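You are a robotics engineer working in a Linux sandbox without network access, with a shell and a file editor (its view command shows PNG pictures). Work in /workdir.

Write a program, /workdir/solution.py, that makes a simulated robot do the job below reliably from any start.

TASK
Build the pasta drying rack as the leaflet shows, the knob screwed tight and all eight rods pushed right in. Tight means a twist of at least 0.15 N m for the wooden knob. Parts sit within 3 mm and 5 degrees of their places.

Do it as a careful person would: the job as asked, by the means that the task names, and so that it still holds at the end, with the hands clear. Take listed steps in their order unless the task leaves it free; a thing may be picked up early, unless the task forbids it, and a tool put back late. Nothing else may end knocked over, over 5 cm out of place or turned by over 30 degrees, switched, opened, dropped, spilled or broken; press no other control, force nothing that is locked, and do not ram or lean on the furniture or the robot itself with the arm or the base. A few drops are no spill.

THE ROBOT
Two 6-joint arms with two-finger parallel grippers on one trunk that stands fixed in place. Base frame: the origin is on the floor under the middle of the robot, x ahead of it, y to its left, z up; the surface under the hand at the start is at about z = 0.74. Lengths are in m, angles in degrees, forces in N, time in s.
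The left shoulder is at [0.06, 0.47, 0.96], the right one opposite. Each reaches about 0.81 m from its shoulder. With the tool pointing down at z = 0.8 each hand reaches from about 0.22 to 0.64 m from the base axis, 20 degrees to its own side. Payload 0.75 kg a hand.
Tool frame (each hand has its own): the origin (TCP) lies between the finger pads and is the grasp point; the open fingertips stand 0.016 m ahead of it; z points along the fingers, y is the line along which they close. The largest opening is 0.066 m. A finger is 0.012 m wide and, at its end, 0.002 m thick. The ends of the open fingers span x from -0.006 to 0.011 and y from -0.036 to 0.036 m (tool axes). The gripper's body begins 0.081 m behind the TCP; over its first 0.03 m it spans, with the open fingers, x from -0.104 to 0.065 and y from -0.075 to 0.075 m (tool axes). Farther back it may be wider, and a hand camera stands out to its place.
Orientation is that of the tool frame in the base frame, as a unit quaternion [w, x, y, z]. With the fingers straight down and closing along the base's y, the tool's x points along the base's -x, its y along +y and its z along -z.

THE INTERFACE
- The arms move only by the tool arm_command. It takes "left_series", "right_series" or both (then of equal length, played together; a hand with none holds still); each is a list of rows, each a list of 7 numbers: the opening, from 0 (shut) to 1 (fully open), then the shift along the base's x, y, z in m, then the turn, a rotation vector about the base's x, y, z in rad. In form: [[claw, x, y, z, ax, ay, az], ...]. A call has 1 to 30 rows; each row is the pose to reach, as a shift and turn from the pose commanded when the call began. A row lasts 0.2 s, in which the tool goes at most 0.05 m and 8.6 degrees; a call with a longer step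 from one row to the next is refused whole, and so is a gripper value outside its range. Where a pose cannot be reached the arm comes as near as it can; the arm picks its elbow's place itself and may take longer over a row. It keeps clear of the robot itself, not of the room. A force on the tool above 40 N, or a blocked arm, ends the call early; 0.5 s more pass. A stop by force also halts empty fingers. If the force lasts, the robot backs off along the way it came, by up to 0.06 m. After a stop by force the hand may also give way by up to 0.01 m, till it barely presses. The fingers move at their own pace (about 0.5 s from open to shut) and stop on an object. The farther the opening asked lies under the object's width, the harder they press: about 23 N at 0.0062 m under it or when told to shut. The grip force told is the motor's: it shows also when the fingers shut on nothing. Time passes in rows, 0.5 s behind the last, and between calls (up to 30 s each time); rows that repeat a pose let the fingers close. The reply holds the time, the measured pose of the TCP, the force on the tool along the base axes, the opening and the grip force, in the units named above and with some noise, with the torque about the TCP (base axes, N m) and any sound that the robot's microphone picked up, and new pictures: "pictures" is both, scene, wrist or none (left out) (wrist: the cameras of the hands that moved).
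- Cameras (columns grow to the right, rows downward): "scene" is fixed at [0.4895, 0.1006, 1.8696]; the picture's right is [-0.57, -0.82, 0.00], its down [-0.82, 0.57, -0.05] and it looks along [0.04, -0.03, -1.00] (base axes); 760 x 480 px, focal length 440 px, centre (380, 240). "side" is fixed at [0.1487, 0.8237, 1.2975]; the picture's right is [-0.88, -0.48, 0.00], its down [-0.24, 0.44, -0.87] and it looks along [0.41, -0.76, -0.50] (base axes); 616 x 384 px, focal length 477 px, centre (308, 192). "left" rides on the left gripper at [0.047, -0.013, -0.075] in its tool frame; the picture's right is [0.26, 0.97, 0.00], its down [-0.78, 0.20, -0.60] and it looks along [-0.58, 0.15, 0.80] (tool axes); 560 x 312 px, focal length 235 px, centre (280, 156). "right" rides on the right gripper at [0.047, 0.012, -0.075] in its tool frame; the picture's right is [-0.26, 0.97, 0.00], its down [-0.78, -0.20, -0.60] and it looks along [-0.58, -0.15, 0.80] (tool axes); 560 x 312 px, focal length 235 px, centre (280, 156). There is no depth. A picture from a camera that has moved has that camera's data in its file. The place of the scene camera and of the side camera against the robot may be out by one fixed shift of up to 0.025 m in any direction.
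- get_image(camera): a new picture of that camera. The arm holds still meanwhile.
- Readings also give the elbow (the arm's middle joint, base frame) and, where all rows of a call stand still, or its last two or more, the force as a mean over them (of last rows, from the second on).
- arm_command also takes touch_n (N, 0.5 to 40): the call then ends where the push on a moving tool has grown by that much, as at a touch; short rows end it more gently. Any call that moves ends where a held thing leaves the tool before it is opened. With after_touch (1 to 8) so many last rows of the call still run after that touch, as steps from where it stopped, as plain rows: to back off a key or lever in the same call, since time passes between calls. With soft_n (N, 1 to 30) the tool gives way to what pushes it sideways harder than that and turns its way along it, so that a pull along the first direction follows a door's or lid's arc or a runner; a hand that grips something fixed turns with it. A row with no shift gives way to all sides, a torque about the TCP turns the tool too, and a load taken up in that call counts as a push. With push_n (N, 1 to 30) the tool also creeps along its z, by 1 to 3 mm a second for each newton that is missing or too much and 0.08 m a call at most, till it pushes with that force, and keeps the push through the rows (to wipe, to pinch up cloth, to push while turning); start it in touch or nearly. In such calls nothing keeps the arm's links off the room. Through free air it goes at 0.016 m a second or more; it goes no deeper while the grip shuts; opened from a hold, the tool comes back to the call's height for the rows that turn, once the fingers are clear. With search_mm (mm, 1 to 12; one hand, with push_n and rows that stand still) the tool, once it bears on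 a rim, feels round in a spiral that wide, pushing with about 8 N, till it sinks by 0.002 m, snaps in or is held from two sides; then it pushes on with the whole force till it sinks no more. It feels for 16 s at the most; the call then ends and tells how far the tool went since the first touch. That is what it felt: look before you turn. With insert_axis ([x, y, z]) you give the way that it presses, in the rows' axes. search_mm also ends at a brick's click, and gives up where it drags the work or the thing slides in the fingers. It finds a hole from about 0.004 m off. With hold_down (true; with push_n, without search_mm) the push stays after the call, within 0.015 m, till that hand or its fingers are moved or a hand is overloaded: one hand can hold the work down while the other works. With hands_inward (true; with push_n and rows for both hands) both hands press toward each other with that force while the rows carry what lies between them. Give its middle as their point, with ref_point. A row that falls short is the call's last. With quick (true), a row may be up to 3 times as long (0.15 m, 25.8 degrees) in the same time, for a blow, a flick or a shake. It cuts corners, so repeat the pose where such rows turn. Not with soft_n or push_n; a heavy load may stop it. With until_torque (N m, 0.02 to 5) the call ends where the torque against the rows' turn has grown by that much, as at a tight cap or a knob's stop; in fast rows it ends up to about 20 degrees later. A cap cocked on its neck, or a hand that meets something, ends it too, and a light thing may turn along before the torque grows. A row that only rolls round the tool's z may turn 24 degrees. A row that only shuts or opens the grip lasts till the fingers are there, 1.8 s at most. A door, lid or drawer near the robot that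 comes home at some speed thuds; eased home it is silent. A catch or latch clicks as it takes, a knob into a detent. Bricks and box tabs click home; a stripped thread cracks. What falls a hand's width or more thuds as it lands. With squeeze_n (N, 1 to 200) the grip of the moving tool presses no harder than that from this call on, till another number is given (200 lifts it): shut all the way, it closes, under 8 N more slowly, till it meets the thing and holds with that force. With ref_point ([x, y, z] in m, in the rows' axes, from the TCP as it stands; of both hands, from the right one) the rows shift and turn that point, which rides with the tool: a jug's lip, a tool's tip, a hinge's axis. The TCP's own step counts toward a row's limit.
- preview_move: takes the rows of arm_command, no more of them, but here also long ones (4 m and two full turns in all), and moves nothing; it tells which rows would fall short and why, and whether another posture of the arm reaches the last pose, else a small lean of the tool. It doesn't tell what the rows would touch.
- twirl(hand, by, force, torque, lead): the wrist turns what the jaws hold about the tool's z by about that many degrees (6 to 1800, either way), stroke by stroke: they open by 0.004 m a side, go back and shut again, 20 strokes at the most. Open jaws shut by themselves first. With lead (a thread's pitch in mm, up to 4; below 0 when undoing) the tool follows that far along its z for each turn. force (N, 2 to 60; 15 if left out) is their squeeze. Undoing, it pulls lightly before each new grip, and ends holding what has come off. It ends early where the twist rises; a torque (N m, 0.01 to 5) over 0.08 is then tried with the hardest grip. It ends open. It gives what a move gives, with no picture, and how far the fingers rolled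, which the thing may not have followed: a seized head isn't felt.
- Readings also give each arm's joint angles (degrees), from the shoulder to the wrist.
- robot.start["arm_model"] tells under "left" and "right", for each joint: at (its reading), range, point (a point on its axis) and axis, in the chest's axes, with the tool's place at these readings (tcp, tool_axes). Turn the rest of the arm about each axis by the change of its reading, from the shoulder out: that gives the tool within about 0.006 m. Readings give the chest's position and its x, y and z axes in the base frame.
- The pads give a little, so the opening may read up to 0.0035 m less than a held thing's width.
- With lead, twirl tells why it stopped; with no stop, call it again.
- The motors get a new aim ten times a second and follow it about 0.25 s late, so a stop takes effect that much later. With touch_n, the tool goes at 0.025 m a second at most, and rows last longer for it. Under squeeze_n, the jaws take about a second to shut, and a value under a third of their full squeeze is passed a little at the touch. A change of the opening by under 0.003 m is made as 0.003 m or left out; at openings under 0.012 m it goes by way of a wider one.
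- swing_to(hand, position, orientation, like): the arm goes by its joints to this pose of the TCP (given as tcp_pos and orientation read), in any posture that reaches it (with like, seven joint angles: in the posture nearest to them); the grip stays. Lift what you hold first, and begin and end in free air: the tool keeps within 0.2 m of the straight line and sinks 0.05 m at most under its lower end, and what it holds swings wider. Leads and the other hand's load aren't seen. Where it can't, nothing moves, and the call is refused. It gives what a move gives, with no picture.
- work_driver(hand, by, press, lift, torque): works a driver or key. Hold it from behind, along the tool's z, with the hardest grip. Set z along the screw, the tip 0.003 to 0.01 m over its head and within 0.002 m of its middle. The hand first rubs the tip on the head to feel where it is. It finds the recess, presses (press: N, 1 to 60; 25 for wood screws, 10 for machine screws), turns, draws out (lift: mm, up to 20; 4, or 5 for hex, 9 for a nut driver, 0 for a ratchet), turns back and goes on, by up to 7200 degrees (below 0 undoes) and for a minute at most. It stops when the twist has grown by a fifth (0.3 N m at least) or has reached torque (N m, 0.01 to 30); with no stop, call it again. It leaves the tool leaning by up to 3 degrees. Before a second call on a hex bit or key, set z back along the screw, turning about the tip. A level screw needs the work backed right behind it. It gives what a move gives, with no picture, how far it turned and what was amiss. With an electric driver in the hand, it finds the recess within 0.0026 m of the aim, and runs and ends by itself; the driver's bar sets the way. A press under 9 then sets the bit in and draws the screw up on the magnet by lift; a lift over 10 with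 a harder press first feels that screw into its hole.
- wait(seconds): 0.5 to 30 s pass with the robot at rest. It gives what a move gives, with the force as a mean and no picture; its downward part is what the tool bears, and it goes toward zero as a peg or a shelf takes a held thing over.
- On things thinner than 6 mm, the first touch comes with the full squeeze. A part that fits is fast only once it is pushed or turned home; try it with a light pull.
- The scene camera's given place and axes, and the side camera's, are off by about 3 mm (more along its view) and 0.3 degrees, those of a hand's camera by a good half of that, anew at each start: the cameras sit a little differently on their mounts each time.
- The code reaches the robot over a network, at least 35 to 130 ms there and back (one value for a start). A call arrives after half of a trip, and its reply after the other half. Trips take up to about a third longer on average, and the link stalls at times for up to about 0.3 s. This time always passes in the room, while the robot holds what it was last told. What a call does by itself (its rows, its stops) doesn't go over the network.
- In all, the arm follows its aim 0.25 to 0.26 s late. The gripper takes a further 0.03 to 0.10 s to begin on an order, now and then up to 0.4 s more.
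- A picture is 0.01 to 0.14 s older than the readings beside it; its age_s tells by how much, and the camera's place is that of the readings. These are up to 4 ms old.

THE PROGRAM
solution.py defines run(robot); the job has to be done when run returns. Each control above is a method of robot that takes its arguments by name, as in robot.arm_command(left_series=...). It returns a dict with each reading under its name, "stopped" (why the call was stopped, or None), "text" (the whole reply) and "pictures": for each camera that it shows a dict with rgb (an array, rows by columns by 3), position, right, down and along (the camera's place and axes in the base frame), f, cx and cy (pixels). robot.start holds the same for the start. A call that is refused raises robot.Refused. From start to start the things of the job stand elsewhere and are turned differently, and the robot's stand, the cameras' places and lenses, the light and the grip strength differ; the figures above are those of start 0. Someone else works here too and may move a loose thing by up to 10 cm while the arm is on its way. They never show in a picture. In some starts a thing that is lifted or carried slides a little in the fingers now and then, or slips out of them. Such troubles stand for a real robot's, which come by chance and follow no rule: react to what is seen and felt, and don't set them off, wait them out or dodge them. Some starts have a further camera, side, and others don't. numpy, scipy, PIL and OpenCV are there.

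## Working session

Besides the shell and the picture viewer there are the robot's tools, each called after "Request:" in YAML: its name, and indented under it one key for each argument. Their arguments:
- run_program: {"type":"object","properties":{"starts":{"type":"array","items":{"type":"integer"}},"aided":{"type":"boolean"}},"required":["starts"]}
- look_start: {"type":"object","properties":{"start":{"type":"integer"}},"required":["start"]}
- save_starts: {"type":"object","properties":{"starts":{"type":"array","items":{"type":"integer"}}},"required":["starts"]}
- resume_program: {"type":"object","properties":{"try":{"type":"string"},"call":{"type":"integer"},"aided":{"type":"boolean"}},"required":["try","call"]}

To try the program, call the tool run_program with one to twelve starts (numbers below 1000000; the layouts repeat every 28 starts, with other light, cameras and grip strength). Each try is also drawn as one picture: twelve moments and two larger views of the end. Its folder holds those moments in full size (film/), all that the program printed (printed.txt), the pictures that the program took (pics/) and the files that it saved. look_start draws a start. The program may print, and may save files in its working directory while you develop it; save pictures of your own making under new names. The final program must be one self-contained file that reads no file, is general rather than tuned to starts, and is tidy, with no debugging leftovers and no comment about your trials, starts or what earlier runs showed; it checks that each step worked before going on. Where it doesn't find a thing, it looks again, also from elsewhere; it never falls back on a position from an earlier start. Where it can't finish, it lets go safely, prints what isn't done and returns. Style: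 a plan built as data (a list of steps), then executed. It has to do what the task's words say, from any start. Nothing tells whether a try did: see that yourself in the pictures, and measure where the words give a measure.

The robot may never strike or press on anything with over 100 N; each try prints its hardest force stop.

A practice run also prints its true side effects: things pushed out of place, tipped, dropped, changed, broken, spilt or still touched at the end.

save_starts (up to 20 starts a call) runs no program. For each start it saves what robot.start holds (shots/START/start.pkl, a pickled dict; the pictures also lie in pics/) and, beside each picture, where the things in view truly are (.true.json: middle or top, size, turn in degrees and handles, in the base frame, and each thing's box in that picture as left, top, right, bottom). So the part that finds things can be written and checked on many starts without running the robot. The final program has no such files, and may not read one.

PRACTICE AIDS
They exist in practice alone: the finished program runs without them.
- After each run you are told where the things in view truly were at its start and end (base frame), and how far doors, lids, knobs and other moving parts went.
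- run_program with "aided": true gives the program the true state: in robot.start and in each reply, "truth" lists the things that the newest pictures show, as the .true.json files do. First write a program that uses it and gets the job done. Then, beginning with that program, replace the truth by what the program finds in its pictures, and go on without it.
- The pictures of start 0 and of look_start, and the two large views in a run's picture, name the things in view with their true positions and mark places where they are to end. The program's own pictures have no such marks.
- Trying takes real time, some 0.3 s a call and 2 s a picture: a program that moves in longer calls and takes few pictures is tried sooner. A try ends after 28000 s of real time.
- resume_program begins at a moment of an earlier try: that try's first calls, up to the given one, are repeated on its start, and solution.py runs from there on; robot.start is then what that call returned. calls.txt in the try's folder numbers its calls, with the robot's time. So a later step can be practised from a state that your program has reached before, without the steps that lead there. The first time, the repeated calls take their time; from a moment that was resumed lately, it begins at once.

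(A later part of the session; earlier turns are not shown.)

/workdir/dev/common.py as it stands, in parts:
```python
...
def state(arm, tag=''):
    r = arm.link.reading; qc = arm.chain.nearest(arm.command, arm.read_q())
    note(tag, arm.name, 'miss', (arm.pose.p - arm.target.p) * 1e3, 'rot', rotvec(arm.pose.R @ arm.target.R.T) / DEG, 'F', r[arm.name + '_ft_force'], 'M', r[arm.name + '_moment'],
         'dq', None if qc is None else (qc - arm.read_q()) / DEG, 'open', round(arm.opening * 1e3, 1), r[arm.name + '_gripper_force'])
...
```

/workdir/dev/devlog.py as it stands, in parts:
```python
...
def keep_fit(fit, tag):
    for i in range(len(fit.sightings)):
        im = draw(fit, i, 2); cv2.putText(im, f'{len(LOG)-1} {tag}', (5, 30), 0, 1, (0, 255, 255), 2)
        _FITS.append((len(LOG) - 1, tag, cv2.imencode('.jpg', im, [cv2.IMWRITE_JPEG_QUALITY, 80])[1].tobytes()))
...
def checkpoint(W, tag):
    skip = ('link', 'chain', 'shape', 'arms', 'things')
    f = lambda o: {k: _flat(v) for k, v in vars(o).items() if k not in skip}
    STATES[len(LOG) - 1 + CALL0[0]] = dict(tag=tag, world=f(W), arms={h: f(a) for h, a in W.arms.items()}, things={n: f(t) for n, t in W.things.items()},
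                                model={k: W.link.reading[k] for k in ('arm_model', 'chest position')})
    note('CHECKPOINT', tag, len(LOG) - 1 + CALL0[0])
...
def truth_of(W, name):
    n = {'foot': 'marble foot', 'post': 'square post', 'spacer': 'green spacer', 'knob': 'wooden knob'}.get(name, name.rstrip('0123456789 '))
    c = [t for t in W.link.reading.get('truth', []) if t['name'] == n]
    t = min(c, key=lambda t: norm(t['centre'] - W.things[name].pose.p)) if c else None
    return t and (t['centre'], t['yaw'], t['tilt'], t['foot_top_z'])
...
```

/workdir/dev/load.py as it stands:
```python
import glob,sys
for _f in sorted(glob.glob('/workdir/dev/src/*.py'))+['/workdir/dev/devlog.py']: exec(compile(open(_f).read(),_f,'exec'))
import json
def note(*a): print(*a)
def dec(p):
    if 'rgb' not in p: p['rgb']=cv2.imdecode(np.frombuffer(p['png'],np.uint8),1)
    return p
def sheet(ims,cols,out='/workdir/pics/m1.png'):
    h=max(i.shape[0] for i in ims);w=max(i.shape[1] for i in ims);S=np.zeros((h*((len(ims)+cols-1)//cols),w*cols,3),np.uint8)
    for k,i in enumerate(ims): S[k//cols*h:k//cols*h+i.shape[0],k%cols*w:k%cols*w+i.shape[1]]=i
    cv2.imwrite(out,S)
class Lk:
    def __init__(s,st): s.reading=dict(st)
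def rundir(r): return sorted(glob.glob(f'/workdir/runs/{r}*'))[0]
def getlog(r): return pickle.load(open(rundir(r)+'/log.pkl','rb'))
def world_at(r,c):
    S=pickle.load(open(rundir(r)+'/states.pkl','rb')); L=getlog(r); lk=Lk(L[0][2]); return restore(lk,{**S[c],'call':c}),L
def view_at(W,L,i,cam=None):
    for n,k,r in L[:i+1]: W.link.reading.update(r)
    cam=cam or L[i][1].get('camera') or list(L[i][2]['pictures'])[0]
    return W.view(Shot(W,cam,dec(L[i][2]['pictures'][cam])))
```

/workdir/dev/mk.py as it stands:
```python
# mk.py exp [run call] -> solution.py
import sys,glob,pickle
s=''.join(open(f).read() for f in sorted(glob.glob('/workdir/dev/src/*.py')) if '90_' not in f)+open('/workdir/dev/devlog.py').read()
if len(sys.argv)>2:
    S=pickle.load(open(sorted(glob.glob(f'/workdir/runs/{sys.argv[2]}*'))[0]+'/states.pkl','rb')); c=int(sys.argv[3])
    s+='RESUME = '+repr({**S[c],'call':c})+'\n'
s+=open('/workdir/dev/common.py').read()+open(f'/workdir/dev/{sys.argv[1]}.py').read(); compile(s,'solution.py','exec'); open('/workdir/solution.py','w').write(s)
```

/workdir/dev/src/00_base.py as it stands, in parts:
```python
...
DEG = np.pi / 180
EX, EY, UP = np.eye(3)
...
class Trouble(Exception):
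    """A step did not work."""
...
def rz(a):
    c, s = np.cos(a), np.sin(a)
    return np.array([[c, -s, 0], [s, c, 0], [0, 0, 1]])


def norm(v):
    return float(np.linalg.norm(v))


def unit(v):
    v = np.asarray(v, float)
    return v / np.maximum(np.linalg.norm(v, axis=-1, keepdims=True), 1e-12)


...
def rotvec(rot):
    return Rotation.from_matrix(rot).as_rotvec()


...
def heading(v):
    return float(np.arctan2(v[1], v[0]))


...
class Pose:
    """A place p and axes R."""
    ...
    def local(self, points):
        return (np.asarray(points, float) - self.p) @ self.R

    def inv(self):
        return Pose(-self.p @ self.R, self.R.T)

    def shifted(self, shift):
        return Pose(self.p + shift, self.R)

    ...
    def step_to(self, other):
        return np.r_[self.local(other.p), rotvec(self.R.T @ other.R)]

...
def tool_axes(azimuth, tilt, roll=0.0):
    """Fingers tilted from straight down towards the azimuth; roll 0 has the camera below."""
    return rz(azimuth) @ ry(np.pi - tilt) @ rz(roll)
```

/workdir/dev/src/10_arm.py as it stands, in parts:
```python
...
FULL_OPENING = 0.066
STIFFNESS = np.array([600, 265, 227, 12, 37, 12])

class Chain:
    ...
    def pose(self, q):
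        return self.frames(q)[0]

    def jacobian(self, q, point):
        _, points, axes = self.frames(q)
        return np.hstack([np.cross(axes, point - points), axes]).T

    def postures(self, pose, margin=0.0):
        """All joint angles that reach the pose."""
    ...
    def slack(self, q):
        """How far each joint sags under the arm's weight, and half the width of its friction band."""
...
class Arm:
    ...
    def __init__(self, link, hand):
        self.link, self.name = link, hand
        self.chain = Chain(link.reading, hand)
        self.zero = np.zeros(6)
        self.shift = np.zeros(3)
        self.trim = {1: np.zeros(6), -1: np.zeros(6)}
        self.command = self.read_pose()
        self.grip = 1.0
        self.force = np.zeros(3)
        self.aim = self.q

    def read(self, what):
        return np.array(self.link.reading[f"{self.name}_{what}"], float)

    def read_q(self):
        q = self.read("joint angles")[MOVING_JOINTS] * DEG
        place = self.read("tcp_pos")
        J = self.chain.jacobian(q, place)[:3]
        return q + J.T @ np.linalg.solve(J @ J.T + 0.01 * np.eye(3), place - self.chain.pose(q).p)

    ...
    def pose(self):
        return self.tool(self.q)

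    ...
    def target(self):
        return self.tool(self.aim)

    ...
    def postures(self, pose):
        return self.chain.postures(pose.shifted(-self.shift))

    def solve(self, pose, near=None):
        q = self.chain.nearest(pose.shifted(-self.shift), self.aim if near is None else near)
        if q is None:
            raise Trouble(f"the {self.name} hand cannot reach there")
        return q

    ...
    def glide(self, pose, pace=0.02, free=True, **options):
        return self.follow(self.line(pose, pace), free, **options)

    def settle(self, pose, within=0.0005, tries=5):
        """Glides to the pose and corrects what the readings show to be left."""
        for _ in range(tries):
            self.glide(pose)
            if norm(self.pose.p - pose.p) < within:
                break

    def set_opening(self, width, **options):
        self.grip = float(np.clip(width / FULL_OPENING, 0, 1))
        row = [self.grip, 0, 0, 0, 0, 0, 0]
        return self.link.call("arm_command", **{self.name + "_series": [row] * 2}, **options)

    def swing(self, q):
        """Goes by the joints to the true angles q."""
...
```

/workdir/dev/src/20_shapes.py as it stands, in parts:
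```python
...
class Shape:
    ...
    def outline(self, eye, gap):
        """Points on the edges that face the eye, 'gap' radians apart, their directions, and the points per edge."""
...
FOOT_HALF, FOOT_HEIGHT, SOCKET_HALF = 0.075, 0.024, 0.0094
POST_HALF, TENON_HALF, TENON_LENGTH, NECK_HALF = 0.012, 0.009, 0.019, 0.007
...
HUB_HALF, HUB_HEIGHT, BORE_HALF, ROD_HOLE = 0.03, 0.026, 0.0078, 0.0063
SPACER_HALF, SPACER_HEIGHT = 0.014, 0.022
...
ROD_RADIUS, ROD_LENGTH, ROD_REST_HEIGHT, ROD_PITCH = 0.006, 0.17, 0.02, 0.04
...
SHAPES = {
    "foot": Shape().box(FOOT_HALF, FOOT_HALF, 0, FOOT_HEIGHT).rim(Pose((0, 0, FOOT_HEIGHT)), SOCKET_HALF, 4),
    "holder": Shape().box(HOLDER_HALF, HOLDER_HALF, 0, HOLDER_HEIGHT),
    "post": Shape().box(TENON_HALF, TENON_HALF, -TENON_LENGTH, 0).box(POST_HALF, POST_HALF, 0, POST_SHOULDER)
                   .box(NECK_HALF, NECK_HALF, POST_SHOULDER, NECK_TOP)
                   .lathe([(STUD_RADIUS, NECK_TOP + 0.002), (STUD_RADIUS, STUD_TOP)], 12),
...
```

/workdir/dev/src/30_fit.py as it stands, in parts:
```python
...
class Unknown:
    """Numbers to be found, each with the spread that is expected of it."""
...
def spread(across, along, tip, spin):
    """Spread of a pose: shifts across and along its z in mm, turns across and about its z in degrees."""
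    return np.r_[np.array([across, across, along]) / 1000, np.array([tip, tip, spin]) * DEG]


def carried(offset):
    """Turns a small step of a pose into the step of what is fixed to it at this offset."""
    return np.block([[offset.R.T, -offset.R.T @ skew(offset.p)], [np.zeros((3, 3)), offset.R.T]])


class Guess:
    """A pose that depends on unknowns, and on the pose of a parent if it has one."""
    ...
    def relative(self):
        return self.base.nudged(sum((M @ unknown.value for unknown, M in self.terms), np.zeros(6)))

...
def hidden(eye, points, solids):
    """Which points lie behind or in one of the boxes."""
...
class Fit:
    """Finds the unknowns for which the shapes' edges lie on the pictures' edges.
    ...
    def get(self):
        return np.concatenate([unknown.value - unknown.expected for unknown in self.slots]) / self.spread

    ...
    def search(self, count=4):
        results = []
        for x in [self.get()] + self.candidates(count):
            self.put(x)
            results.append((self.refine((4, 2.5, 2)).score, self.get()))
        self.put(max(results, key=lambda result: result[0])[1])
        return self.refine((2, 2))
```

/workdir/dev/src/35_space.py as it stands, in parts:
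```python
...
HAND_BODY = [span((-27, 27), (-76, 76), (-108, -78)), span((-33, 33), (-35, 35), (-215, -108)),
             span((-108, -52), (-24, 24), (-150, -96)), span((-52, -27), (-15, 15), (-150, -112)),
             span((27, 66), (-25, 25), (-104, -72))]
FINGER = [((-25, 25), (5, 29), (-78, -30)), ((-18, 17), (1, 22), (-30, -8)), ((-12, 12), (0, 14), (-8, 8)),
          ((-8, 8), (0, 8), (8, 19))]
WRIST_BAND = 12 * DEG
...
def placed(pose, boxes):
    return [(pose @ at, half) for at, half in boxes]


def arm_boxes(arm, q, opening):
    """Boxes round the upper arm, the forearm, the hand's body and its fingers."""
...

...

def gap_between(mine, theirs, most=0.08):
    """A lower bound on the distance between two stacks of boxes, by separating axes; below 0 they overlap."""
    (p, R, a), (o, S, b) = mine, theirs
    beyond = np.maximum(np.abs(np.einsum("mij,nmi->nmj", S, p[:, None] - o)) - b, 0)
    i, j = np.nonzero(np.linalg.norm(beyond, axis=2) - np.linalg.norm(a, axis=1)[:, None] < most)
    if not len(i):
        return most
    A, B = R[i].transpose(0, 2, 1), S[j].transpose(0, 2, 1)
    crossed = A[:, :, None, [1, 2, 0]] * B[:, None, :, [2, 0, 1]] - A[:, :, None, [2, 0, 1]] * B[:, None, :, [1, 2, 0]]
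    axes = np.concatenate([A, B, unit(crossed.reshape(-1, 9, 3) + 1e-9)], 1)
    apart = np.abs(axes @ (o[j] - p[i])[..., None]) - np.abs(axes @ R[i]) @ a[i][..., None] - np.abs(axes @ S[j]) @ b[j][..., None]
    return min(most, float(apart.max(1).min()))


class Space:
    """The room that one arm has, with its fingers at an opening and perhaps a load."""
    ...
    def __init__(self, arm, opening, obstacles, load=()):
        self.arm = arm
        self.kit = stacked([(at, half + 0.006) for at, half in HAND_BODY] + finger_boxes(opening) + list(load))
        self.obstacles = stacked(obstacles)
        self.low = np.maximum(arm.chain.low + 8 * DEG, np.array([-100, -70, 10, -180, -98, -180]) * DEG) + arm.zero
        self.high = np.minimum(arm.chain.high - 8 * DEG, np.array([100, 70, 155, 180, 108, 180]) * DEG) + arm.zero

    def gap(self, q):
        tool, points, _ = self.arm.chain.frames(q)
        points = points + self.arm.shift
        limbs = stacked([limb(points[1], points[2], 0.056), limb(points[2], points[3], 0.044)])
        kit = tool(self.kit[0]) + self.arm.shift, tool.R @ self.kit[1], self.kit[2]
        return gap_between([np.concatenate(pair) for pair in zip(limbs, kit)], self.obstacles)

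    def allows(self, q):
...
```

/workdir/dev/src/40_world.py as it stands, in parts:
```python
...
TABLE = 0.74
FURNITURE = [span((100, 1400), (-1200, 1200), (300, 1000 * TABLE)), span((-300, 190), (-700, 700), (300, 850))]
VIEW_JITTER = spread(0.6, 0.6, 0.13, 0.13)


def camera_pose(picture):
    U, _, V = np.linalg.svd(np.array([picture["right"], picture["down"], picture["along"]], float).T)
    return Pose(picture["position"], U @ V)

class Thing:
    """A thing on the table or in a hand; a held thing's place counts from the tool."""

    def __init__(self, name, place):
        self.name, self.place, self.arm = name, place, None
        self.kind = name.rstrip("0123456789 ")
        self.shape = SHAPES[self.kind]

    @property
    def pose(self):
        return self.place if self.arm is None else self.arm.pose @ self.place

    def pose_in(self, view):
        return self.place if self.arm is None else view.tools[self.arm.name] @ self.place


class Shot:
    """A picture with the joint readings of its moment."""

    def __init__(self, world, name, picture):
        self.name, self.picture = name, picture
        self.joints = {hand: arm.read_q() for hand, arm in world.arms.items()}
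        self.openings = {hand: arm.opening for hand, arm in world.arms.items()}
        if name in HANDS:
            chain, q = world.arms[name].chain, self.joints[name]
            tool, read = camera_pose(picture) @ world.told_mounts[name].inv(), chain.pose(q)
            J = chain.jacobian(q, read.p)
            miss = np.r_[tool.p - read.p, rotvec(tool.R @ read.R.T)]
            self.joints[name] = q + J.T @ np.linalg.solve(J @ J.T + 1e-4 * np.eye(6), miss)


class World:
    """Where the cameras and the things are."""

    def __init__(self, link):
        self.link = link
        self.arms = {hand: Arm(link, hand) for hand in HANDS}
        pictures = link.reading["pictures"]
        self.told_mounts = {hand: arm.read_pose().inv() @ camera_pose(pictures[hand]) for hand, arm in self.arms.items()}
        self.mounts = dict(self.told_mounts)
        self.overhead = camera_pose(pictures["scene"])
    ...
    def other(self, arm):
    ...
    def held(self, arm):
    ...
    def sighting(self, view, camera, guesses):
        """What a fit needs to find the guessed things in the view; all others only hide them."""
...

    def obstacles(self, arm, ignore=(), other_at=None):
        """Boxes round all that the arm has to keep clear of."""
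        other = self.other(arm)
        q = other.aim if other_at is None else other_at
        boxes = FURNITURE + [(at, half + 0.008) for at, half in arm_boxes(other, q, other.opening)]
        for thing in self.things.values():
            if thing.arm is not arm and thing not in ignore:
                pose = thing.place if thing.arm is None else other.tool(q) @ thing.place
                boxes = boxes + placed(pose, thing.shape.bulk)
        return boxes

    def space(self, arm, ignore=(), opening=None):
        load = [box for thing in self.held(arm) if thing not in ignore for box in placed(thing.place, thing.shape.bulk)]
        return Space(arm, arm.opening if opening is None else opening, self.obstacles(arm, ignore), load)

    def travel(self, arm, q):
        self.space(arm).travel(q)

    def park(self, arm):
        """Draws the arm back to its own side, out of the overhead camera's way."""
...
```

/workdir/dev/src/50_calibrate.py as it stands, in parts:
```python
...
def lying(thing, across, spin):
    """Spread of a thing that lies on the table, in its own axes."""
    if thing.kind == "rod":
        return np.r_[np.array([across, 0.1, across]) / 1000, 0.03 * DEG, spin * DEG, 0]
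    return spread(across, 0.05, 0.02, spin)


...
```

```bash
cd /workdir; cat > /tmp/a.py <<'E'
import sys,re; sys.path.insert(0,'dev')
from load import *
W,L=world_at('010',87); L=getlog('011'); rows=[]
for ln in open(rundir('011')+'/notes.txt'):
    m=re.match(r'\[(\d+)\] (.*) (left|right) miss.*dq \[(.*?)\]',ln)
    if not m: continue
    r=L[int(m[1])][2]; h=m[3]; W.link.reading.update(r); a=W.arms[h]; q=a.read_q()
    tau=-a.chain.jacobian(q,a.chain.pose(q).p).T@np.r_[r[h+'_ft_force'],r[h+'_moment']]; dq=np.array(m[4].split(),float)
    print(m[2],h,tau,dq+a.chain.slack(q)[0]/DEG); rows.append((tau,(dq*DEG+a.chain.slack(q)[0])))
T,D=np.array(rows).transpose(1,2,0)
for j in range(6): print(j,np.polyfit(D[j],T[j],1),1/np.polyfit(T[j],D[j],1)[0],np.corrcoef(D[j],T[j])[0,1])
E
python3 /tmp/a.py
```

```text
stand left [ 0.19  0.73  1.86  0.01  1.2  -0.  ] [-0.01 -0.11  0.3   0.15 -0.27 -0.21]
above left [ 0.54 -2.35 -3.6   0.2  -2.41  0.06] [ 0.01  0.13  0.5   0.16 -0.67 -0.1 ]
in left [ 0.4  -2.19 -2.56  0.15 -1.58  0.07] [ 0.01  0.29  0.1   0.07  0.02 -0.16]
press 6.0 left [0.76 1.59 1.18 0.14 0.69 0.01] [-0.01  1.17  0.79  0.17  0.58 -0.06]
press 12 left [-0.27  9.97  9.95 -0.03  6.03 -0.01] [-0.01  2.11  1.25  0.18  1.43  0.04]
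pull 5 left [0.57 6.16 3.93 0.25 1.53 0.04] [ 0.    2.44  1.74 -0.04  0.81  0.24]
pull 10 left [ 0.02 11.98 11.02  0.07  6.42  0.03] [-0.02  2.82  1.88 -0.17  1.69  0.24]
drag 0.01 left [-0.16 11.04  7.88  0.08  3.11 -0.01] [-0.09  3.2   1.31  0.04  1.04  0.11]
drag 0.02 left [-0.1  11.99  8.41  0.18  3.05  0.06] [-0.09  3.18  1.45  0.07  0.69  0.17]
drag 0.04 left [-0.51 11.91 10.12  0.03  4.04  0.03] [-0.01  3.13  1.5  -0.28  0.72  0.47]
drag 0.06 left [-0.49 12.88 10.73 -0.13  4.06 -0.06] [-0.01  2.96  1.75 -0.21  0.64 -0.06]
stand right [-0.71 -0.25  0.72 -0.2   0.67 -0.05] [-0.03 -0.06  0.23 -0.14 -0.21  0.14]
above right [ 0.6  -2.25 -2.95  0.01 -1.77 -0.05] [-0.01  0.3  -0.79  0.12  0.25 -0.07]
in right [-0.06  3.8   5.59 -0.03  4.14 -0.01] [-0.02 -0.01  0.14  0.13  0.34 -0.17]
press 5.0 right [ 0.21  5.44  6.74 -0.    4.65 -0.05] [-0.02  0.97  0.2   0.14  1.25 -0.17]
press 10 right [ 1.05  3.53  2.13  0.19  0.81 -0.03] [-0.03  1.73  1.07  0.14  0.47 -0.17]
pull 5 right [3.43 9.56 8.23 0.79 4.27 0.09] [ 0.87  1.83  0.75  0.99  0.57 -0.07]
pull 10 right [4.57 6.58 5.   1.12 2.29 0.18] [1.6  1.85 0.56 1.02 0.73 0.53]
drag 0.01 right [6.65 9.37 7.6  1.51 3.77 0.14] [2.44 1.76 0.83 1.2  0.18 0.39]
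drag 0.02 right [ 9.53 10.63  7.44  2.05  3.02  0.12] [ 3.26  1.83  0.75  1.39 -0.11  0.72]
0 [160.96   0.21] 166.24832981023607 0.9839800473794273
1 [232.1   -0.38] 292.21316430868205 0.8912342808186492
2 [272.63   1.1 ] 555.1956381834312 0.7007472763315086
3 [65.47  0.03] 74.61654942340476 0.9366993305483253
4 [174.8    0.85] 328.389877869088 0.729584065340831
5 [9.04 0.01] 23.176558290289716 0.6244695590233985
```

```bash
cd /workdir; python3 - <<'E'
p='dev/src/10_arm.py'; s=open(p).read()
s=s.replace("[600, 265, 227, 12, 37, 12]","[160, 265, 300, 70, 130, 20]")
s=s.replace('''    def settle(self, pose, within=0.0005, tries=5):''','''    def press(self, pose, force, pace=0.003):
        """Glides while in touch with something, leaning on it with the force."""
        self.force = np.array(force, float)
        return self.glide(pose, pace, free=False)

    def settle(self, pose, within=0.0006, tries=4):''')
s=s.replace('''        for _ in range(tries):
            self.glide(pose)
''','''        self.force = np.zeros(3)
        for _ in range(tries):
            self.glide(pose)
''')
open(p,'w').write(s)
p='dev/src/35_space.py'; s=open(p).read()
s=s.replace('''def gap_between(mine, theirs, most=0.08):
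    """A lower bound on the distance between two stacks of boxes, by separating axes; below 0 they overlap."""''','''def gaps_between(mine, theirs, most=0.08):
    """For each box of one stack, a lower bound on its distance from another stack; below 0 they overlap."""''')
s=s.replace('''    if not len(i):
        return most
''','')
s=s.replace('''    return min(most, float(apart.max(1).min()))
''','''    gaps = np.full(len(p), most)
    np.minimum.at(gaps, i, apart.max(1)[:, 0])
    return gaps
''')
s=s.replace("    def gap(self, q):\n","    def gaps(self, q):\n")
s=s.replace('''        return gap_between([np.concatenate(pair) for pair in zip(limbs, kit)], self.obstacles)
''','''        return gaps_between([np.concatenate(pair) for pair in zip(limbs, kit)], self.obstacles)

    def gap(self, q):
        return self.gaps(q).min()

    def awkward(self, q):
        """How near the joints are to a straight wrist, a straight elbow or their limits."""
        shortfalls = np.r_[(30 * DEG - abs(q[4])) / (10 * DEG), (58 * DEG - q[2]) / (14 * DEG),
                           1 - np.minimum(q - self.low, self.high - q) / (15 * DEG)]
        return float((np.maximum(shortfalls, 0) ** 2).sum())

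    def rate(self, poses, least=0.0015, limit=np.inf):
        """The cost of passing through the poses in the best posture, and the joint angles at each; or None."""
        best = None
        for first in self.arm.postures(poses[0]):
            chain = [first]
            for pose in poses[1:]:
                chain += [q for q in self.arm.postures(pose) if q[4] * first[4] > 0 and np.abs(q - chain[-1]).max() < 1.3]
            if len(chain) < len(poses) or not all(self.allows(q) and abs(q[4]) > WRIST_BAND for q in chain):
                continue
            cost = max(map(self.awkward, chain))
            if cost < limit:
                gaps = np.min([self.gaps(q) for q in chain], 0)
                cost += (max(0, 0.02 - gaps[:2 + len(HAND_BODY)].min()) / 0.01) ** 2
                if gaps.min() > least and cost < limit:
                    best, limit = (cost, chain), cost
        return best
''')
s=s.replace("((-8, 8), (0, 8), (8, 19))]","((-8, 8), (0, 8), (8, 15)), ((-6, 6), (0, 4), (15, 20))]")
open(p,'w').write(s)

p='dev/src/40_world.py'; s=open(p).read()
a=s.index("class Thing:"); b=s.index("class Shot:")
s=s[:a]+'''class Thing:
    """A thing on the table, or carried by a hand or another thing, from which its place then counts."""

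    def __init__(self, name, place):
        self.name, self.place, self.carrier, self.seat = name, place, None, None
        self.kind = name.rstrip("0123456789 ")
        self.shape = SHAPES[self.kind]

    @property
    def pose(self):
        return self.place if self.carrier is None else self.carrier.pose @ self.place

    @property
    def arm(self):
        return self.carrier if isinstance(self.carrier, Arm) else None

    def pose_in(self, view):
        return view.tools[self.arm.name] @ self.place if self.arm else self.pose

    def hand_over(self, carrier, seat=None):
        pose = self.pose
        self.carrier, self.seat = carrier, seat
        self.place = pose if carrier is None else carrier.pose.inv() @ pose

    def freedom(self, wide):
        """The unknown of its place, and how that moves it; 'wide' widens the ways in which it can slide."""
        if self.arm:
            swivel = 2.0 * wide if self.kind == "knob" else 0.7
            unknown = Unknown(np.r_[np.array([1.5 * wide, 0.5, 1.5 * wide]) / 1000, np.array([swivel, 1.5 * wide, swivel]) * DEG])
            return unknown, carried(self.place.shifted(-GRIP_DEPTH * UP))
        if self.carrier is None:
            unknown = Unknown(spread(2 * wide, 0.8, 0.3 if self.kind != "post" else 0.7, min(1.0 * wide, 15)))
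            return unknown, carried(Pose(R=self.place.R))
        unknown = Unknown(PLAY[self.kind])
        pivot = Pose((0, 0, ROD_LENGTH / 2 * np.sign(self.place.p @ self.place.R[:, 2]) if self.kind == "rod" else 0))
        unknown.expected = np.linalg.solve(carried(pivot), self.place.step_to(self.seat))
        return unknown, carried(pivot)


'''+s[b:]
s=s.replace("VIEW_JITTER = spread(0.6, 0.6, 0.13, 0.13)\n",'''VIEW_JITTER = spread(0.6, 0.6, 0.13, 0.13)
GRIP_DEPTH = 0.008
PLAY = {"post": spread(0.2, 0.4, 0.5, 0.7), "pale hub": spread(0.25, 0.4, 0.5, 1.2), "dark hub": spread(0.25, 0.5, 0.5, 1.2),
        "spacer": spread(0.25, 0.4, 0.5, 1.2), "knob": spread(0.3, 3, 0.7, 0), "rod": spread(0.2, 2, 1.2, 0)}
''')
s=s.replace('''    def obstacles(self, arm''','''    def locate(self, views, things, wide=1.0):
        """Fits the things to the views, as the first view's arm has it; the fit's 'places' are the result."""
        things = list(things)
        for thing in things:
            if isinstance(thing.carrier, Thing) and thing.carrier not in things:
                things.append(thing.carrier)
        guesses = {thing: Guess(thing.place, terms=[thing.freedom(wide)]) for thing in things}
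        for thing, guess in guesses.items():
            guess.parent = guesses.get(thing.carrier)
        cameras = {name: Unknown(spread(1.5, 1.5, 0.25, 0.25)) for name in {view.name for view in views} - {views[0].name}}
        sightings = []
        for view in views:
            here = {thing: Guess(thing.place, None, Guess(view.tools[thing.arm.name]), guess.terms) if thing.arm else guess
                    for thing, guess in guesses.items()}
            terms = [(cameras[view.name], np.eye(6))] if view.name in cameras else []
            sightings.append(self.sighting(view, Guess(view.camera, terms=terms), here))
        fit = Fit(sightings).search()
        fit.places = {thing: guess.relative() for thing, guess in guesses.items()}
        note("locate", [v.name for v in views], wide, {t.name: (round(fit.match.get(t.name, 0), 2), round(fit.seen.get(t.name, 0)), (g.terms[0][0].value / spread(1, 1, 1, 1)).round(1).tolist()) for t, g in guesses.items()})
        keep_fit(fit, "locate")
        return fit

    def see(self, views, wanted, others=(), wides=(1.0, 4.0)):
        """Updates the things' places from the views; tells whether the wanted ones were found."""
        for wide in wides:
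            fit = self.locate(views, [*wanted, *others], wide)
            if all(fit.match.get(thing.name, 0) > 0.5 and fit.seen[thing.name] > 10 for thing in wanted):
                for thing, place in fit.places.items():
                    thing.place = place
                return True
        return False

    def obstacles(self, arm''')
s=s.replace('''        q = other.aim if other_at is None else other_at
        boxes = FURNITURE + [(at, half + 0.008) for at, half in arm_boxes(other, q, other.opening)]
        for thing in self.things.values():
            if thing.arm is not arm and thing not in ignore:
                pose = thing.place if thing.arm is None else other.tool(q) @ thing.place
                boxes = boxes + placed(pose, thing.shape.bulk)
        return boxes

    def space(self, arm, ignore=(), opening=None):
        load = [box for thing in self.held(arm) if thing not in ignore for box in placed(thing.place, thing.shape.bulk)]
        return Space(arm, arm.opening if opening is None else opening, self.obstacles(arm, ignore), load)
''','''        boxes = FURNITURE + [box for thing in self.things.values() if not thing.arm and thing not in ignore
                             for box in placed(thing.pose, thing.shape.bulk)]
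        for q in [other.aim] if other_at is None else other_at:
            boxes += [(at, half + 0.006) for at, half in arm_boxes(other, q, other.opening)]
            boxes += [box for thing in self.held(other) for box in placed(other.tool(q) @ thing.place, thing.shape.bulk)]
        return boxes

    def space(self, arm, ignore=(), opening=None, other_at=None):
        load = [box for thing in self.held(arm) if thing not in ignore for box in placed(thing.place, thing.shape.bulk)]
        return Space(arm, arm.opening if opening is None else opening, self.obstacles(arm, ignore, other_at), load)
''')
s=s.replace("    def travel(self, arm, q):\n","    def travel(self, arm, q):\n        arm.force = np.zeros(3)\n")
open(p,'w').write(s)
p='dev/src/50_calibrate.py'; s=open(p).read()
s=s.replace("        if thing.kind == \"rod\":","        if thing.kind == \"rod\":"); open(p,'w').write(s)
E
cat > dev/src/60_hands.py <<'E'


# ---------------------------------------------------------------- taking things and putting them together

WIDTHS = {"post": 2 * POST_HALF, "pale hub": 2 * HUB_HALF, "dark hub": 2 * HUB_HALF, "spacer": 2 * SPACER_HALF,
          "knob": 0.032, "rod": 2 * ROD_RADIUS}
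GRIP_POINTS = {"post": (0.07, 0.1, 0.13), "pale hub": (HUB_HEIGHT / 2,), "dark hub": (HUB_HEIGHT / 2,),
               "spacer": (SPACER_HEIGHT / 2,), "knob": (0.021,), "rod": (-0.03, 0.0, 0.03)}
STAND_OFF = 0.055


def open_for(thing):
    return min(FULL_OPENING, WIDTHS[thing.kind] + (0.02 if thing.kind == "rod" else 0.035))


def backed(tool, distance):
    return tool.shifted(-distance * tool.R[:, 2])


def grasps(thing):
    """Poses of the tool, in the thing's axes, that close the fingers level on it."""
    pose, axis = thing.pose, thing.pose.R[:, 2]
    if thing.kind not in ("rod", "knob"):
        across = [side * pose.R[:, i] for side in (1, -1) for i in (0, 1) if abs(pose.R[2, i]) < 0.3]
    elif abs(axis[2]) > 0.9:
        across = [rz(angle * DEG)[:, 0] for angle in range(0, 360, 30)]
    else:
        across = [side * unit(np.cross(UP, axis)) for side in (1, -1)]
    for y, height, tilt in itertools.product(across, GRIP_POINTS[thing.kind], np.arange(-90, 91, 10) * DEG):
        z = unit(np.cross(y, UP)) * np.sin(tilt) - UP * np.cos(tilt)
        z = unit(z - y * (y @ z))
        tool = backed(Pose(pose((0, 0, height)), np.c_[np.cross(y, z), y, z]), GRIP_DEPTH)
        floor = TABLE + (0.0075 if thing.kind == "rod" else 0.0035)
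        lowest = tool([(x, 0, 0.02) for x in (-0.006, 0.006)] + [(x, 0, 0.008) for x in (-0.012, 0.012)])[:, 2].min()
        yield pose.inv() @ tool.shifted(max(0, floor - lowest) * UP)


class Joint:
    """Where a thing goes: its possible seats on a carrier, the way it goes in, and how far."""

    def __init__(self, carrier, seats, inward, depth, mouth, tilt=None):
        self.carrier, self.seats, self.depth, self.tilt = carrier, seats, depth, tilt
        self.way, self.mouth = np.array(inward, float), np.array(mouth, float)

    @property
    def inward(self):
        return self.carrier.pose.R @ self.way

    def tool(self, seat, grasp, short=0.0):
        """The tool's pose when the thing is that far short of its seat."""
        return (self.carrier.pose @ seat @ grasp).shifted(-short * self.inward)

    def tools(self, seat, grasp):
        home = self.tool(seat, grasp)
        return [self.tool(seat, grasp, self.depth + 0.025), home, backed(home, 0.04)]

    def dislike(self, tool):
        """How far the tool is from the tilt at which its camera sees the joint best."""
        if self.tilt is None:
            return 0.0
        wanted, tolerance = self.tilt
        return ((np.arctan2(-tool.R[2, 0], -tool.R[2, 2]) - wanted) / tolerance) ** 2


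class Hands:
    """Picking, placing and joining, each under the cameras' eyes."""

    def __init__(self, world):
        self.world = world

    def best_seat(self, space, joint, grasp, limit=np.inf):
        best = None
        for seat in joint.seats:
            tools = joint.tools(seat, grasp)
            dislike = joint.dislike(tools[1])
            rated = dislike < limit and space.rate(tools, limit=limit - dislike)
            if rated:
                limit = rated[0] + dislike
                best = limit, seat, rated[1]
        return best

    def plan(self, thing, joint, arms):
        """The cheapest (cost, arm, grasp) that suits both the pick and the joint; or None."""
        best, limit = None, 25.0
        for arm in arms:
            space = self.world.space(arm, [thing], open_for(thing), other_at=[])
            picks = [(space.rate(self.pick_tools(thing, grasp)), grasp) for grasp in grasps(thing)]
            for cost, grasp in sorted([(rated[0], grasp) for rated, grasp in picks if rated], key=lambda pick: pick[0]):
                seated = cost < limit and self.best_seat(space, joint, grasp, limit - cost)
                if seated:
                    limit = cost + seated[0]
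                    best = limit, arm, grasp
        return best

    def pick_tools(self, thing, grasp):
        tool = thing.pose @ grasp
        return [backed(tool, STAND_OFF), tool, tool.shifted(0.05 * UP)]

    def pick(self, arm, thing, grasp):
        world = self.world
        arm.set_opening(open_for(thing))
        rated = world.space(arm, [thing]).rate(self.pick_tools(thing, grasp))
        if not rated:
            raise Trouble(f"the {thing.name} is out of reach")
        world.travel(arm, rated[1][0])
        beside = [other for other in world.things.values() if other.kind == thing.kind == "rod" and other is not thing
                  and other.carrier is None and norm(other.pose.p - thing.pose.p) < 0.15]
        for back, within in ((STAND_OFF, None), (0.028, 0.0015), (0, 0.001)):
            if within:
                arm.settle(backed(thing.pose @ grasp, back), within)
            if not world.see([world.look(arm.name)], [thing], beside, (1.5, 4) if back else (0.7,)) and back:
                raise Trouble(f"the {thing.name} is not where it was")
        if abs(arm.pose.local((thing.pose @ grasp).p)[1]) > 0.0012:
            arm.settle(thing.pose @ grasp)
        state(arm, "before closing")
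        arm.set_opening(0)
        state(arm, "closed")
        if abs(arm.opening - WIDTHS[thing.kind] + 0.001) > 0.004:
            raise Trouble(f"the fingers did not close on the {thing.name}")
        thing.hand_over(arm)
        thing.place = thing.place.shifted(-thing.place(thing.place.local((0, 0, GRIP_DEPTH)) * UP)[1] * EY)
        arm.glide(arm.target.shifted(0.05 * UP), 0.006)
        state(arm, "lifted")

    def vantage(self, watcher, point, things, ahead, other_at=None):
        """Joint angles from which the watcher's camera sees the things round the point, best from the 'ahead' side."""
        world = self.world
        space = world.space(watcher, opening=FULL_OPENING, other_at=other_at)
        screens = [box for q in other_at or [world.other(watcher).aim]
                   for box in arm_boxes(world.other(watcher), q, world.other(watcher).opening)]
        mount, choices = world.mounts[watcher.name], []
        for azimuth, tilt, roll, distance in itertools.product(range(-90, 91, 18), (0, 15, 30, 45, 60), (0, 50, -50), (0.06, 0.1, 0.15)):
            R = tool_axes(heading(point - watcher.chain.shoulder) + azimuth * DEG, tilt * DEG, roll * DEG)
            tool = Pose(point - R @ (-0.01, 0, distance), R)
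            choices.append((ahead(unit(tool(mount.p) - point)) + (distance / 0.12) ** 2 + (roll / 100) ** 2, tool))
        best, limit = None, 30.0
        for cost, tool in sorted(choices, key=lambda choice: choice[0]):
            rated = cost < limit and space.rate([tool], 0.02, limit - cost)
            if rated:
                eye = tool(mount.p)
                solids = screens + [box for thing in world.things.values() if not thing.arm
                                    for box in placed(thing.pose, thing.shape.solids)]
                for shape, pose in things:
                    points = pose(shape.outline(pose.local(eye), 0.02)[0])
                    points = points[np.linalg.norm(points - point, axis=1) < 0.06]
                    cost += 6 * (hidden(eye, points, solids).mean() if len(points) else 1)
                if cost + rated[0] < limit:
                    best, limit = rated[1][0], cost + rated[0]
        return best

    def misfit(self, thing, joint, seat):
        """How far the held thing is short of its seat, how far off to the side at the mouth, and its slant."""
        wanted = joint.carrier.pose @ seat
        mouth = joint.carrier.pose(joint.mouth)
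        miss = thing.pose(wanted.local(mouth + joint.depth * joint.inward)) - mouth - joint.depth * joint.inward
        short = -miss @ joint.inward
        slant = rotvec(thing.pose.R @ wanted.R.T)
        if thing.kind in ("rod", "knob"):
            slant = np.cross(slant, joint.inward)
        return short, norm(miss + short * joint.inward), norm(slant)

    def present(self, arm, thing, joint, context, side):
        """Brings the held thing to just before its joint, watched by both hands' cameras; gives its seat."""
        world, watcher = self.world, self.world.other(arm)
        seated = self.best_seat(world.space(arm, [thing], other_at=[]), joint, thing.place.inv())
        if not seated:
            raise Trouble(f"the {thing.name} cannot be brought to its place as it is held")
        _, seat, chain = seated
        near = joint.tool(seat, thing.place.inv(), joint.depth + 0.004)
        sights = [(thing.shape, near @ thing.place), (joint.carrier.shape, joint.carrier.pose)]
        q = self.vantage(watcher, joint.carrier.pose(joint.mouth), sights, side, [arm.solve(near, chain[0]), *chain[:2]])
        world.travel(arm, chain[0])
        if q is not None:
            world.travel(watcher, q)
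        for look in range(5):
            views = [world.look(arm.name)] + ([world.look(watcher.name)] if q is not None else [])
            if not world.see(views, [thing, joint.carrier], context):
                raise Trouble(f"the {thing.name} and its place are not both to be seen")
            short, aside, slant = self.misfit(thing, joint, seat)
            note("misfit", (short - joint.depth) * 1e3, aside * 1e3, slant / DEG)
            if look and aside < 0.0008 and slant < 1 * DEG:
                break
            arm.settle(joint.tool(seat, thing.place.inv(), joint.depth + (0.004 if look or aside < 0.006 else 0.012)))
        return seat
E
cat > dev/e8.py <<'E'
def upright_seats(height, turn=0.0, flips=()):
    return [Pose((0, 0, height + lift), rz(turn + i * np.pi / 2) @ R) for i in range(4) for lift, R in [(0, np.eye(3)), *flips]]
def elevation(wanted, tol): return lambda d: ((np.arcsin(d[2]) - wanted * DEG) / (tol * DEG)) ** 2
def lower(H, arm, thing, joint, seat, shorts, forces):
    for short in shorts:
        arm.press(joint.tool(seat, thing.place.inv(), short), (0, 0, 0)); note('short', short * 1e3, np.array(H.misfit(thing, joint, seat)) * (1e3, 1e3, 1 / DEG)); state(arm)
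    for f in forces:
        arm.press(arm.target, f * joint.inward); note('force', f, np.array(H.misfit(thing, joint, seat)) * (1e3, 1e3, 1 / DEG), truth_of(H.world, thing.name)); state(arm)
def experiment(W):
    L, R = W.arms['left'], W.arms['right']; T = W.things; foot = T['foot']; H = Hands(W)
    for t in T.values(): t.carrier = None; t.seat = None
    for a in (L, R):
        a.force = np.zeros(3); a.trim = {1: np.zeros(6), -1: np.zeros(6)}; a.swing(a.aim)
    def steep(a, p):
        az = heading(p - a.chain.shoulder)
        for tilt in range(0, 60, 1):
            Rt = tool_axes(az, tilt * DEG); P = Pose(p - Rt[:, 2] * .02, Rt); qs = [q for q in a.postures(P) if abs(q[3]) < 1 and q[2] > 42 * DEG]
            if qs: return P
    a = R; goal = np.array([.34, -.035, .764]); P = steep(a, foot.pose.p + FOOT_HEIGHT * UP)
    W.travel(a, a.solve(backed(P, .06).shifted(.01 * UP), np.zeros(6))); W.see([W.look(a.name)], [foot], wides=(2, 15))
    top = foot.pose.p + FOOT_HEIGHT * UP; P = steep(a, top); a.set_opening(0); d = unit(goal - top)
    a.settle(backed(P, .012)); a.press(backed(P, -.009), (0, 0, 0)); a.press(a.target, -10 * UP); state(a, 'in')
    for k in (.33, .66, 1):
        a.press(backed(steep(a, top + (goal - top) * k), -.009), -10 * UP + 13 * d, .005); state(a, 'drag'); note(truth_of(W, 'foot'))
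    a.press(a.pose, (0, 0, 0)); a.glide(backed(a.pose, .07)); a.set_opening(.066); foot.place = foot.place.shifted(goal - top)
    W.see([W.look(a.name)], [foot], wides=(5, 15)); W.park(a); checkpoint(W, 'dragged')
    post = T['post']; J = Joint(foot, upright_seats(FOOT_HEIGHT), -UP, TENON_LENGTH, (0, 0, FOOT_HEIGHT))
    cost, arm, g = H.plan(post, J, [L, R]); note('plan', cost, arm.name, g.p, g.R)
    H.pick(arm, post, g); W.see([W.look(arm.name)], [post]); checkpoint(W, 'post picked')
    seat = H.present(arm, post, J, [], elevation(25, 20)); checkpoint(W, 'post presented'); note(truth_of(W, 'post'), truth_of(W, 'foot'))
    lower(H, arm, post, J, seat, (.016, .012, .006, 0), (4, 8, 12, 18)); W.look('right'); note(truth_of(W, 'post')); checkpoint(W, 'post in')
E
python3 dev/mk.py e8 009_start10 38; python3 - <<'E'
import sys; sys.path.insert(0,'dev')
from load import *
exec(open('dev/common.py').read()); exec(open('dev/e8.py').read())
W,L=world_at('009_start10',38); W.link.reading.update(L[37][2]); H=Hands(W); T=W.things; T['foot'].place.p[:2]=.34,-.035
J = Joint(T['foot'], upright_seats(FOOT_HEIGHT), -UP, TENON_LENGTH, (0, 0, FOOT_HEIGHT)); t=time.time()
c,arm,g=H.plan(T['post'],J,W.arms.values()); print(c,arm.name,g.p,g.R,time.time()-t)
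sp=W.space(arm,[T['post']]); print(np.array(sp.rate(H.pick_tools(T['post'],g))[1])/DEG); c,seat,ch=H.best_seat(sp,J,g); print(np.array(ch)/DEG)
print(H.vantage(W.arms['right'],T['foot'].pose(J.mouth),[(T['foot'].shape,T['foot'].pose)],elevation(25,20),ch)/DEG,time.time()-t)
E
```

```text
Traceback (most recent call last):
  File "<stdin>", line 4, in <module>
  File "/workdir/dev/load.py", line 17, in world_at
    S=pickle.load(open(rundir(r)+'/states.pkl','rb')); L=getlog(r); lk=Lk(L[0][2]); return restore(lk,{**S[c],'call':c}),L
                                                                                           ~~~~~~~^^^^^^^^^^^^^^^^^^^^^^
  File "/workdir/dev/devlog.py", line 65, in restore
    for k, v in d.items(): setattr(o, k, _unflat(v, W))
                           ~~~~~~~^^^^^^^^^^^^^^^^^^^^^
AttributeError: property 'arm' of 'Thing' object has no setter
```

```bash
cd /workdir; sed -i "s/        for k, v in d.items(): setattr(o, k, _unflat(v, W))/        for k, v in d.items():\n            if k != 'arm': setattr(o, k, _unflat(v, W))/" dev/devlog.py; python3 dev/mk.py e8 009_start10 38; cat > /tmp/a.py <<'E'
import sys; sys.path.insert(0,'dev')
from load import *
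exec(open('dev/common.py').read()); exec(open('dev/e8.py').read())
W,L=world_at('009_start10',38); W.link.reading.update(L[37][2]); H=Hands(W); T=W.things; T['foot'].place.p[:2]=.34,-.035
J = Joint(T['foot'], upright_seats(FOOT_HEIGHT), -UP, TENON_LENGTH, (0, 0, FOOT_HEIGHT)); t=time.time()
c,arm,g=H.plan(T['post'],J,W.arms.values()); print(c,arm.name,g.p,g.R,time.time()-t)
sp=W.space(arm,[T['post']]); print(np.array(sp.rate(H.pick_tools(T['post'],g))[1])/DEG); c,seat,ch=H.best_seat(sp,J,g); print(np.array(ch)/DEG)
print(H.vantage(W.arms['right'],T['foot'].pose(J.mouth),[(T['foot'].shape,T['foot'].pose)],elevation(25,20),ch)/DEG,time.time()-t)
E
python3 /tmp/a.py
```

```text
Traceback (most recent call last):
  File "/tmp/a.py", line 6, in <module>
    c,arm,g=H.plan(T['post'],J,W.arms.values()); print(c,arm.name,g.p,g.R,time.time()-t)
    ^^^^^^^
TypeError: cannot unpack non-iterable NoneType object
```

```bash
cd /workdir; sed -i "s/    for t in T.values(): t.carrier = None; t.seat = None/    T['leaflet'].place = Pose((.7, -.15, .74))/" dev/e8.py; sed -i "s/^J = Joint/T['leaflet'].place = Pose((.7, -.15, .74)); J = Joint/" /tmp/a.py; python3 /tmp/a.py;  python3 dev/mk.py e8 009_start10 38
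```

```text
Traceback (most recent call last):
  File "/tmp/a.py", line 6, in <module>
    c,arm,g=H.plan(T['post'],J,W.arms.values()); print(c,arm.name,g.p,g.R,time.time()-t)
    ^^^^^^^
TypeError: cannot unpack non-iterable NoneType object
```

```bash
cd /workdir; cat > /tmp/b.py <<'E'
exec(open('/tmp/a.py').read().split('c,arm,g')[0])
arm=W.arms['left']; post=T['post']; sp=W.space(arm,[post],open_for(post),other_at=[])
for g in grasps(post):
    tl=H.pick_tools(post,g); qs=arm.postures(tl[1])
    if qs and abs(g.p[2]-.1)<.012: print(round(heading(tl[1].R[:,2])/DEG),round(np.arctan2(-tl[1].R[2,0],-tl[1].R[2,2])/DEG),[(np.round(q/DEG),round(sp.gap(q),3)) for q in qs],[len(arm.postures(t)) for t in tl],sp.rate(tl) is not None, H.best_seat(sp,J,g) is not None)
E
python3 /tmp/b.py | sed 's/array//g; s/np.float64//g'
```

```text
12 -70 [(([ 37.,  69.,  36., -76.,  47., -89.]), (0.006)), (([ 37.,  69.,  36., 104., -47.,  91.]), (0.006))] [2, 2, 2] False True
12 70 [(([ 37.,  69.,  36., -76.,  47.,  91.]), (0.006)), (([ 37.,  69.,  36., 104., -47., -89.]), (0.006))] [2, 2, 2] False True
```

```bash
cd /workdir; python3 - <<'E'
p='dev/src/35_space.py'; s=open(p).read()
s=s.replace("np.minimum(arm.chain.high - 8 * DEG, np.array([100, 70, 155, 180, 108, 180]) * DEG) + arm.zero","np.minimum(arm.chain.high - 1.5 * DEG, np.array([100, 90, 155, 168, 108, 168]) * DEG) + arm.zero")
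s=s.replace("np.maximum(arm.chain.low + 8 * DEG, np.array([-100, -70, 10, -180, -98, -180]) * DEG) + arm.zero","np.maximum(arm.chain.low + 7 * DEG, np.array([-100, -70, 18, -180, -98, -180]) * DEG) + arm.zero")
open(p,'w').write(s)
p='dev/src/60_hands.py'; s=open(p).read()
s=s.replace('"post": (0.07, 0.1, 0.13)','"post": (0.08, 0.115, 0.148)'); open(p,'w').write(s)
E
python3 /tmp/a.py;  python3 dev/mk.py e8 009_start10 38
```

```text
2.0671178986837284 left [-0.   -0.01  0.15] [[-0.    1.    0.  ]
 [ 0.17 -0.    0.98]
 [ 0.98  0.   -0.17]] 0.11029696464538574
[[ 41.96  54.65  59.71 -95.7   53.35 -67.  ]
 [ 37.66  64.96  40.75 -90.37  48.84 -77.81]
 [ 37.66  60.62  39.67 -85.63  49.03 -85.01]]
[[ 47.94  28.17 105.34 122.1   48.06  38.58]
 [ 47.94  34.18 105.56 126.45  51.57  31.85]
 [ 44.16  29.67 112.98 124.24  55.19  30.6 ]]
[  37.11   25.16  117.33   78.65   36.78 -122.41] 0.2447986602783203
```

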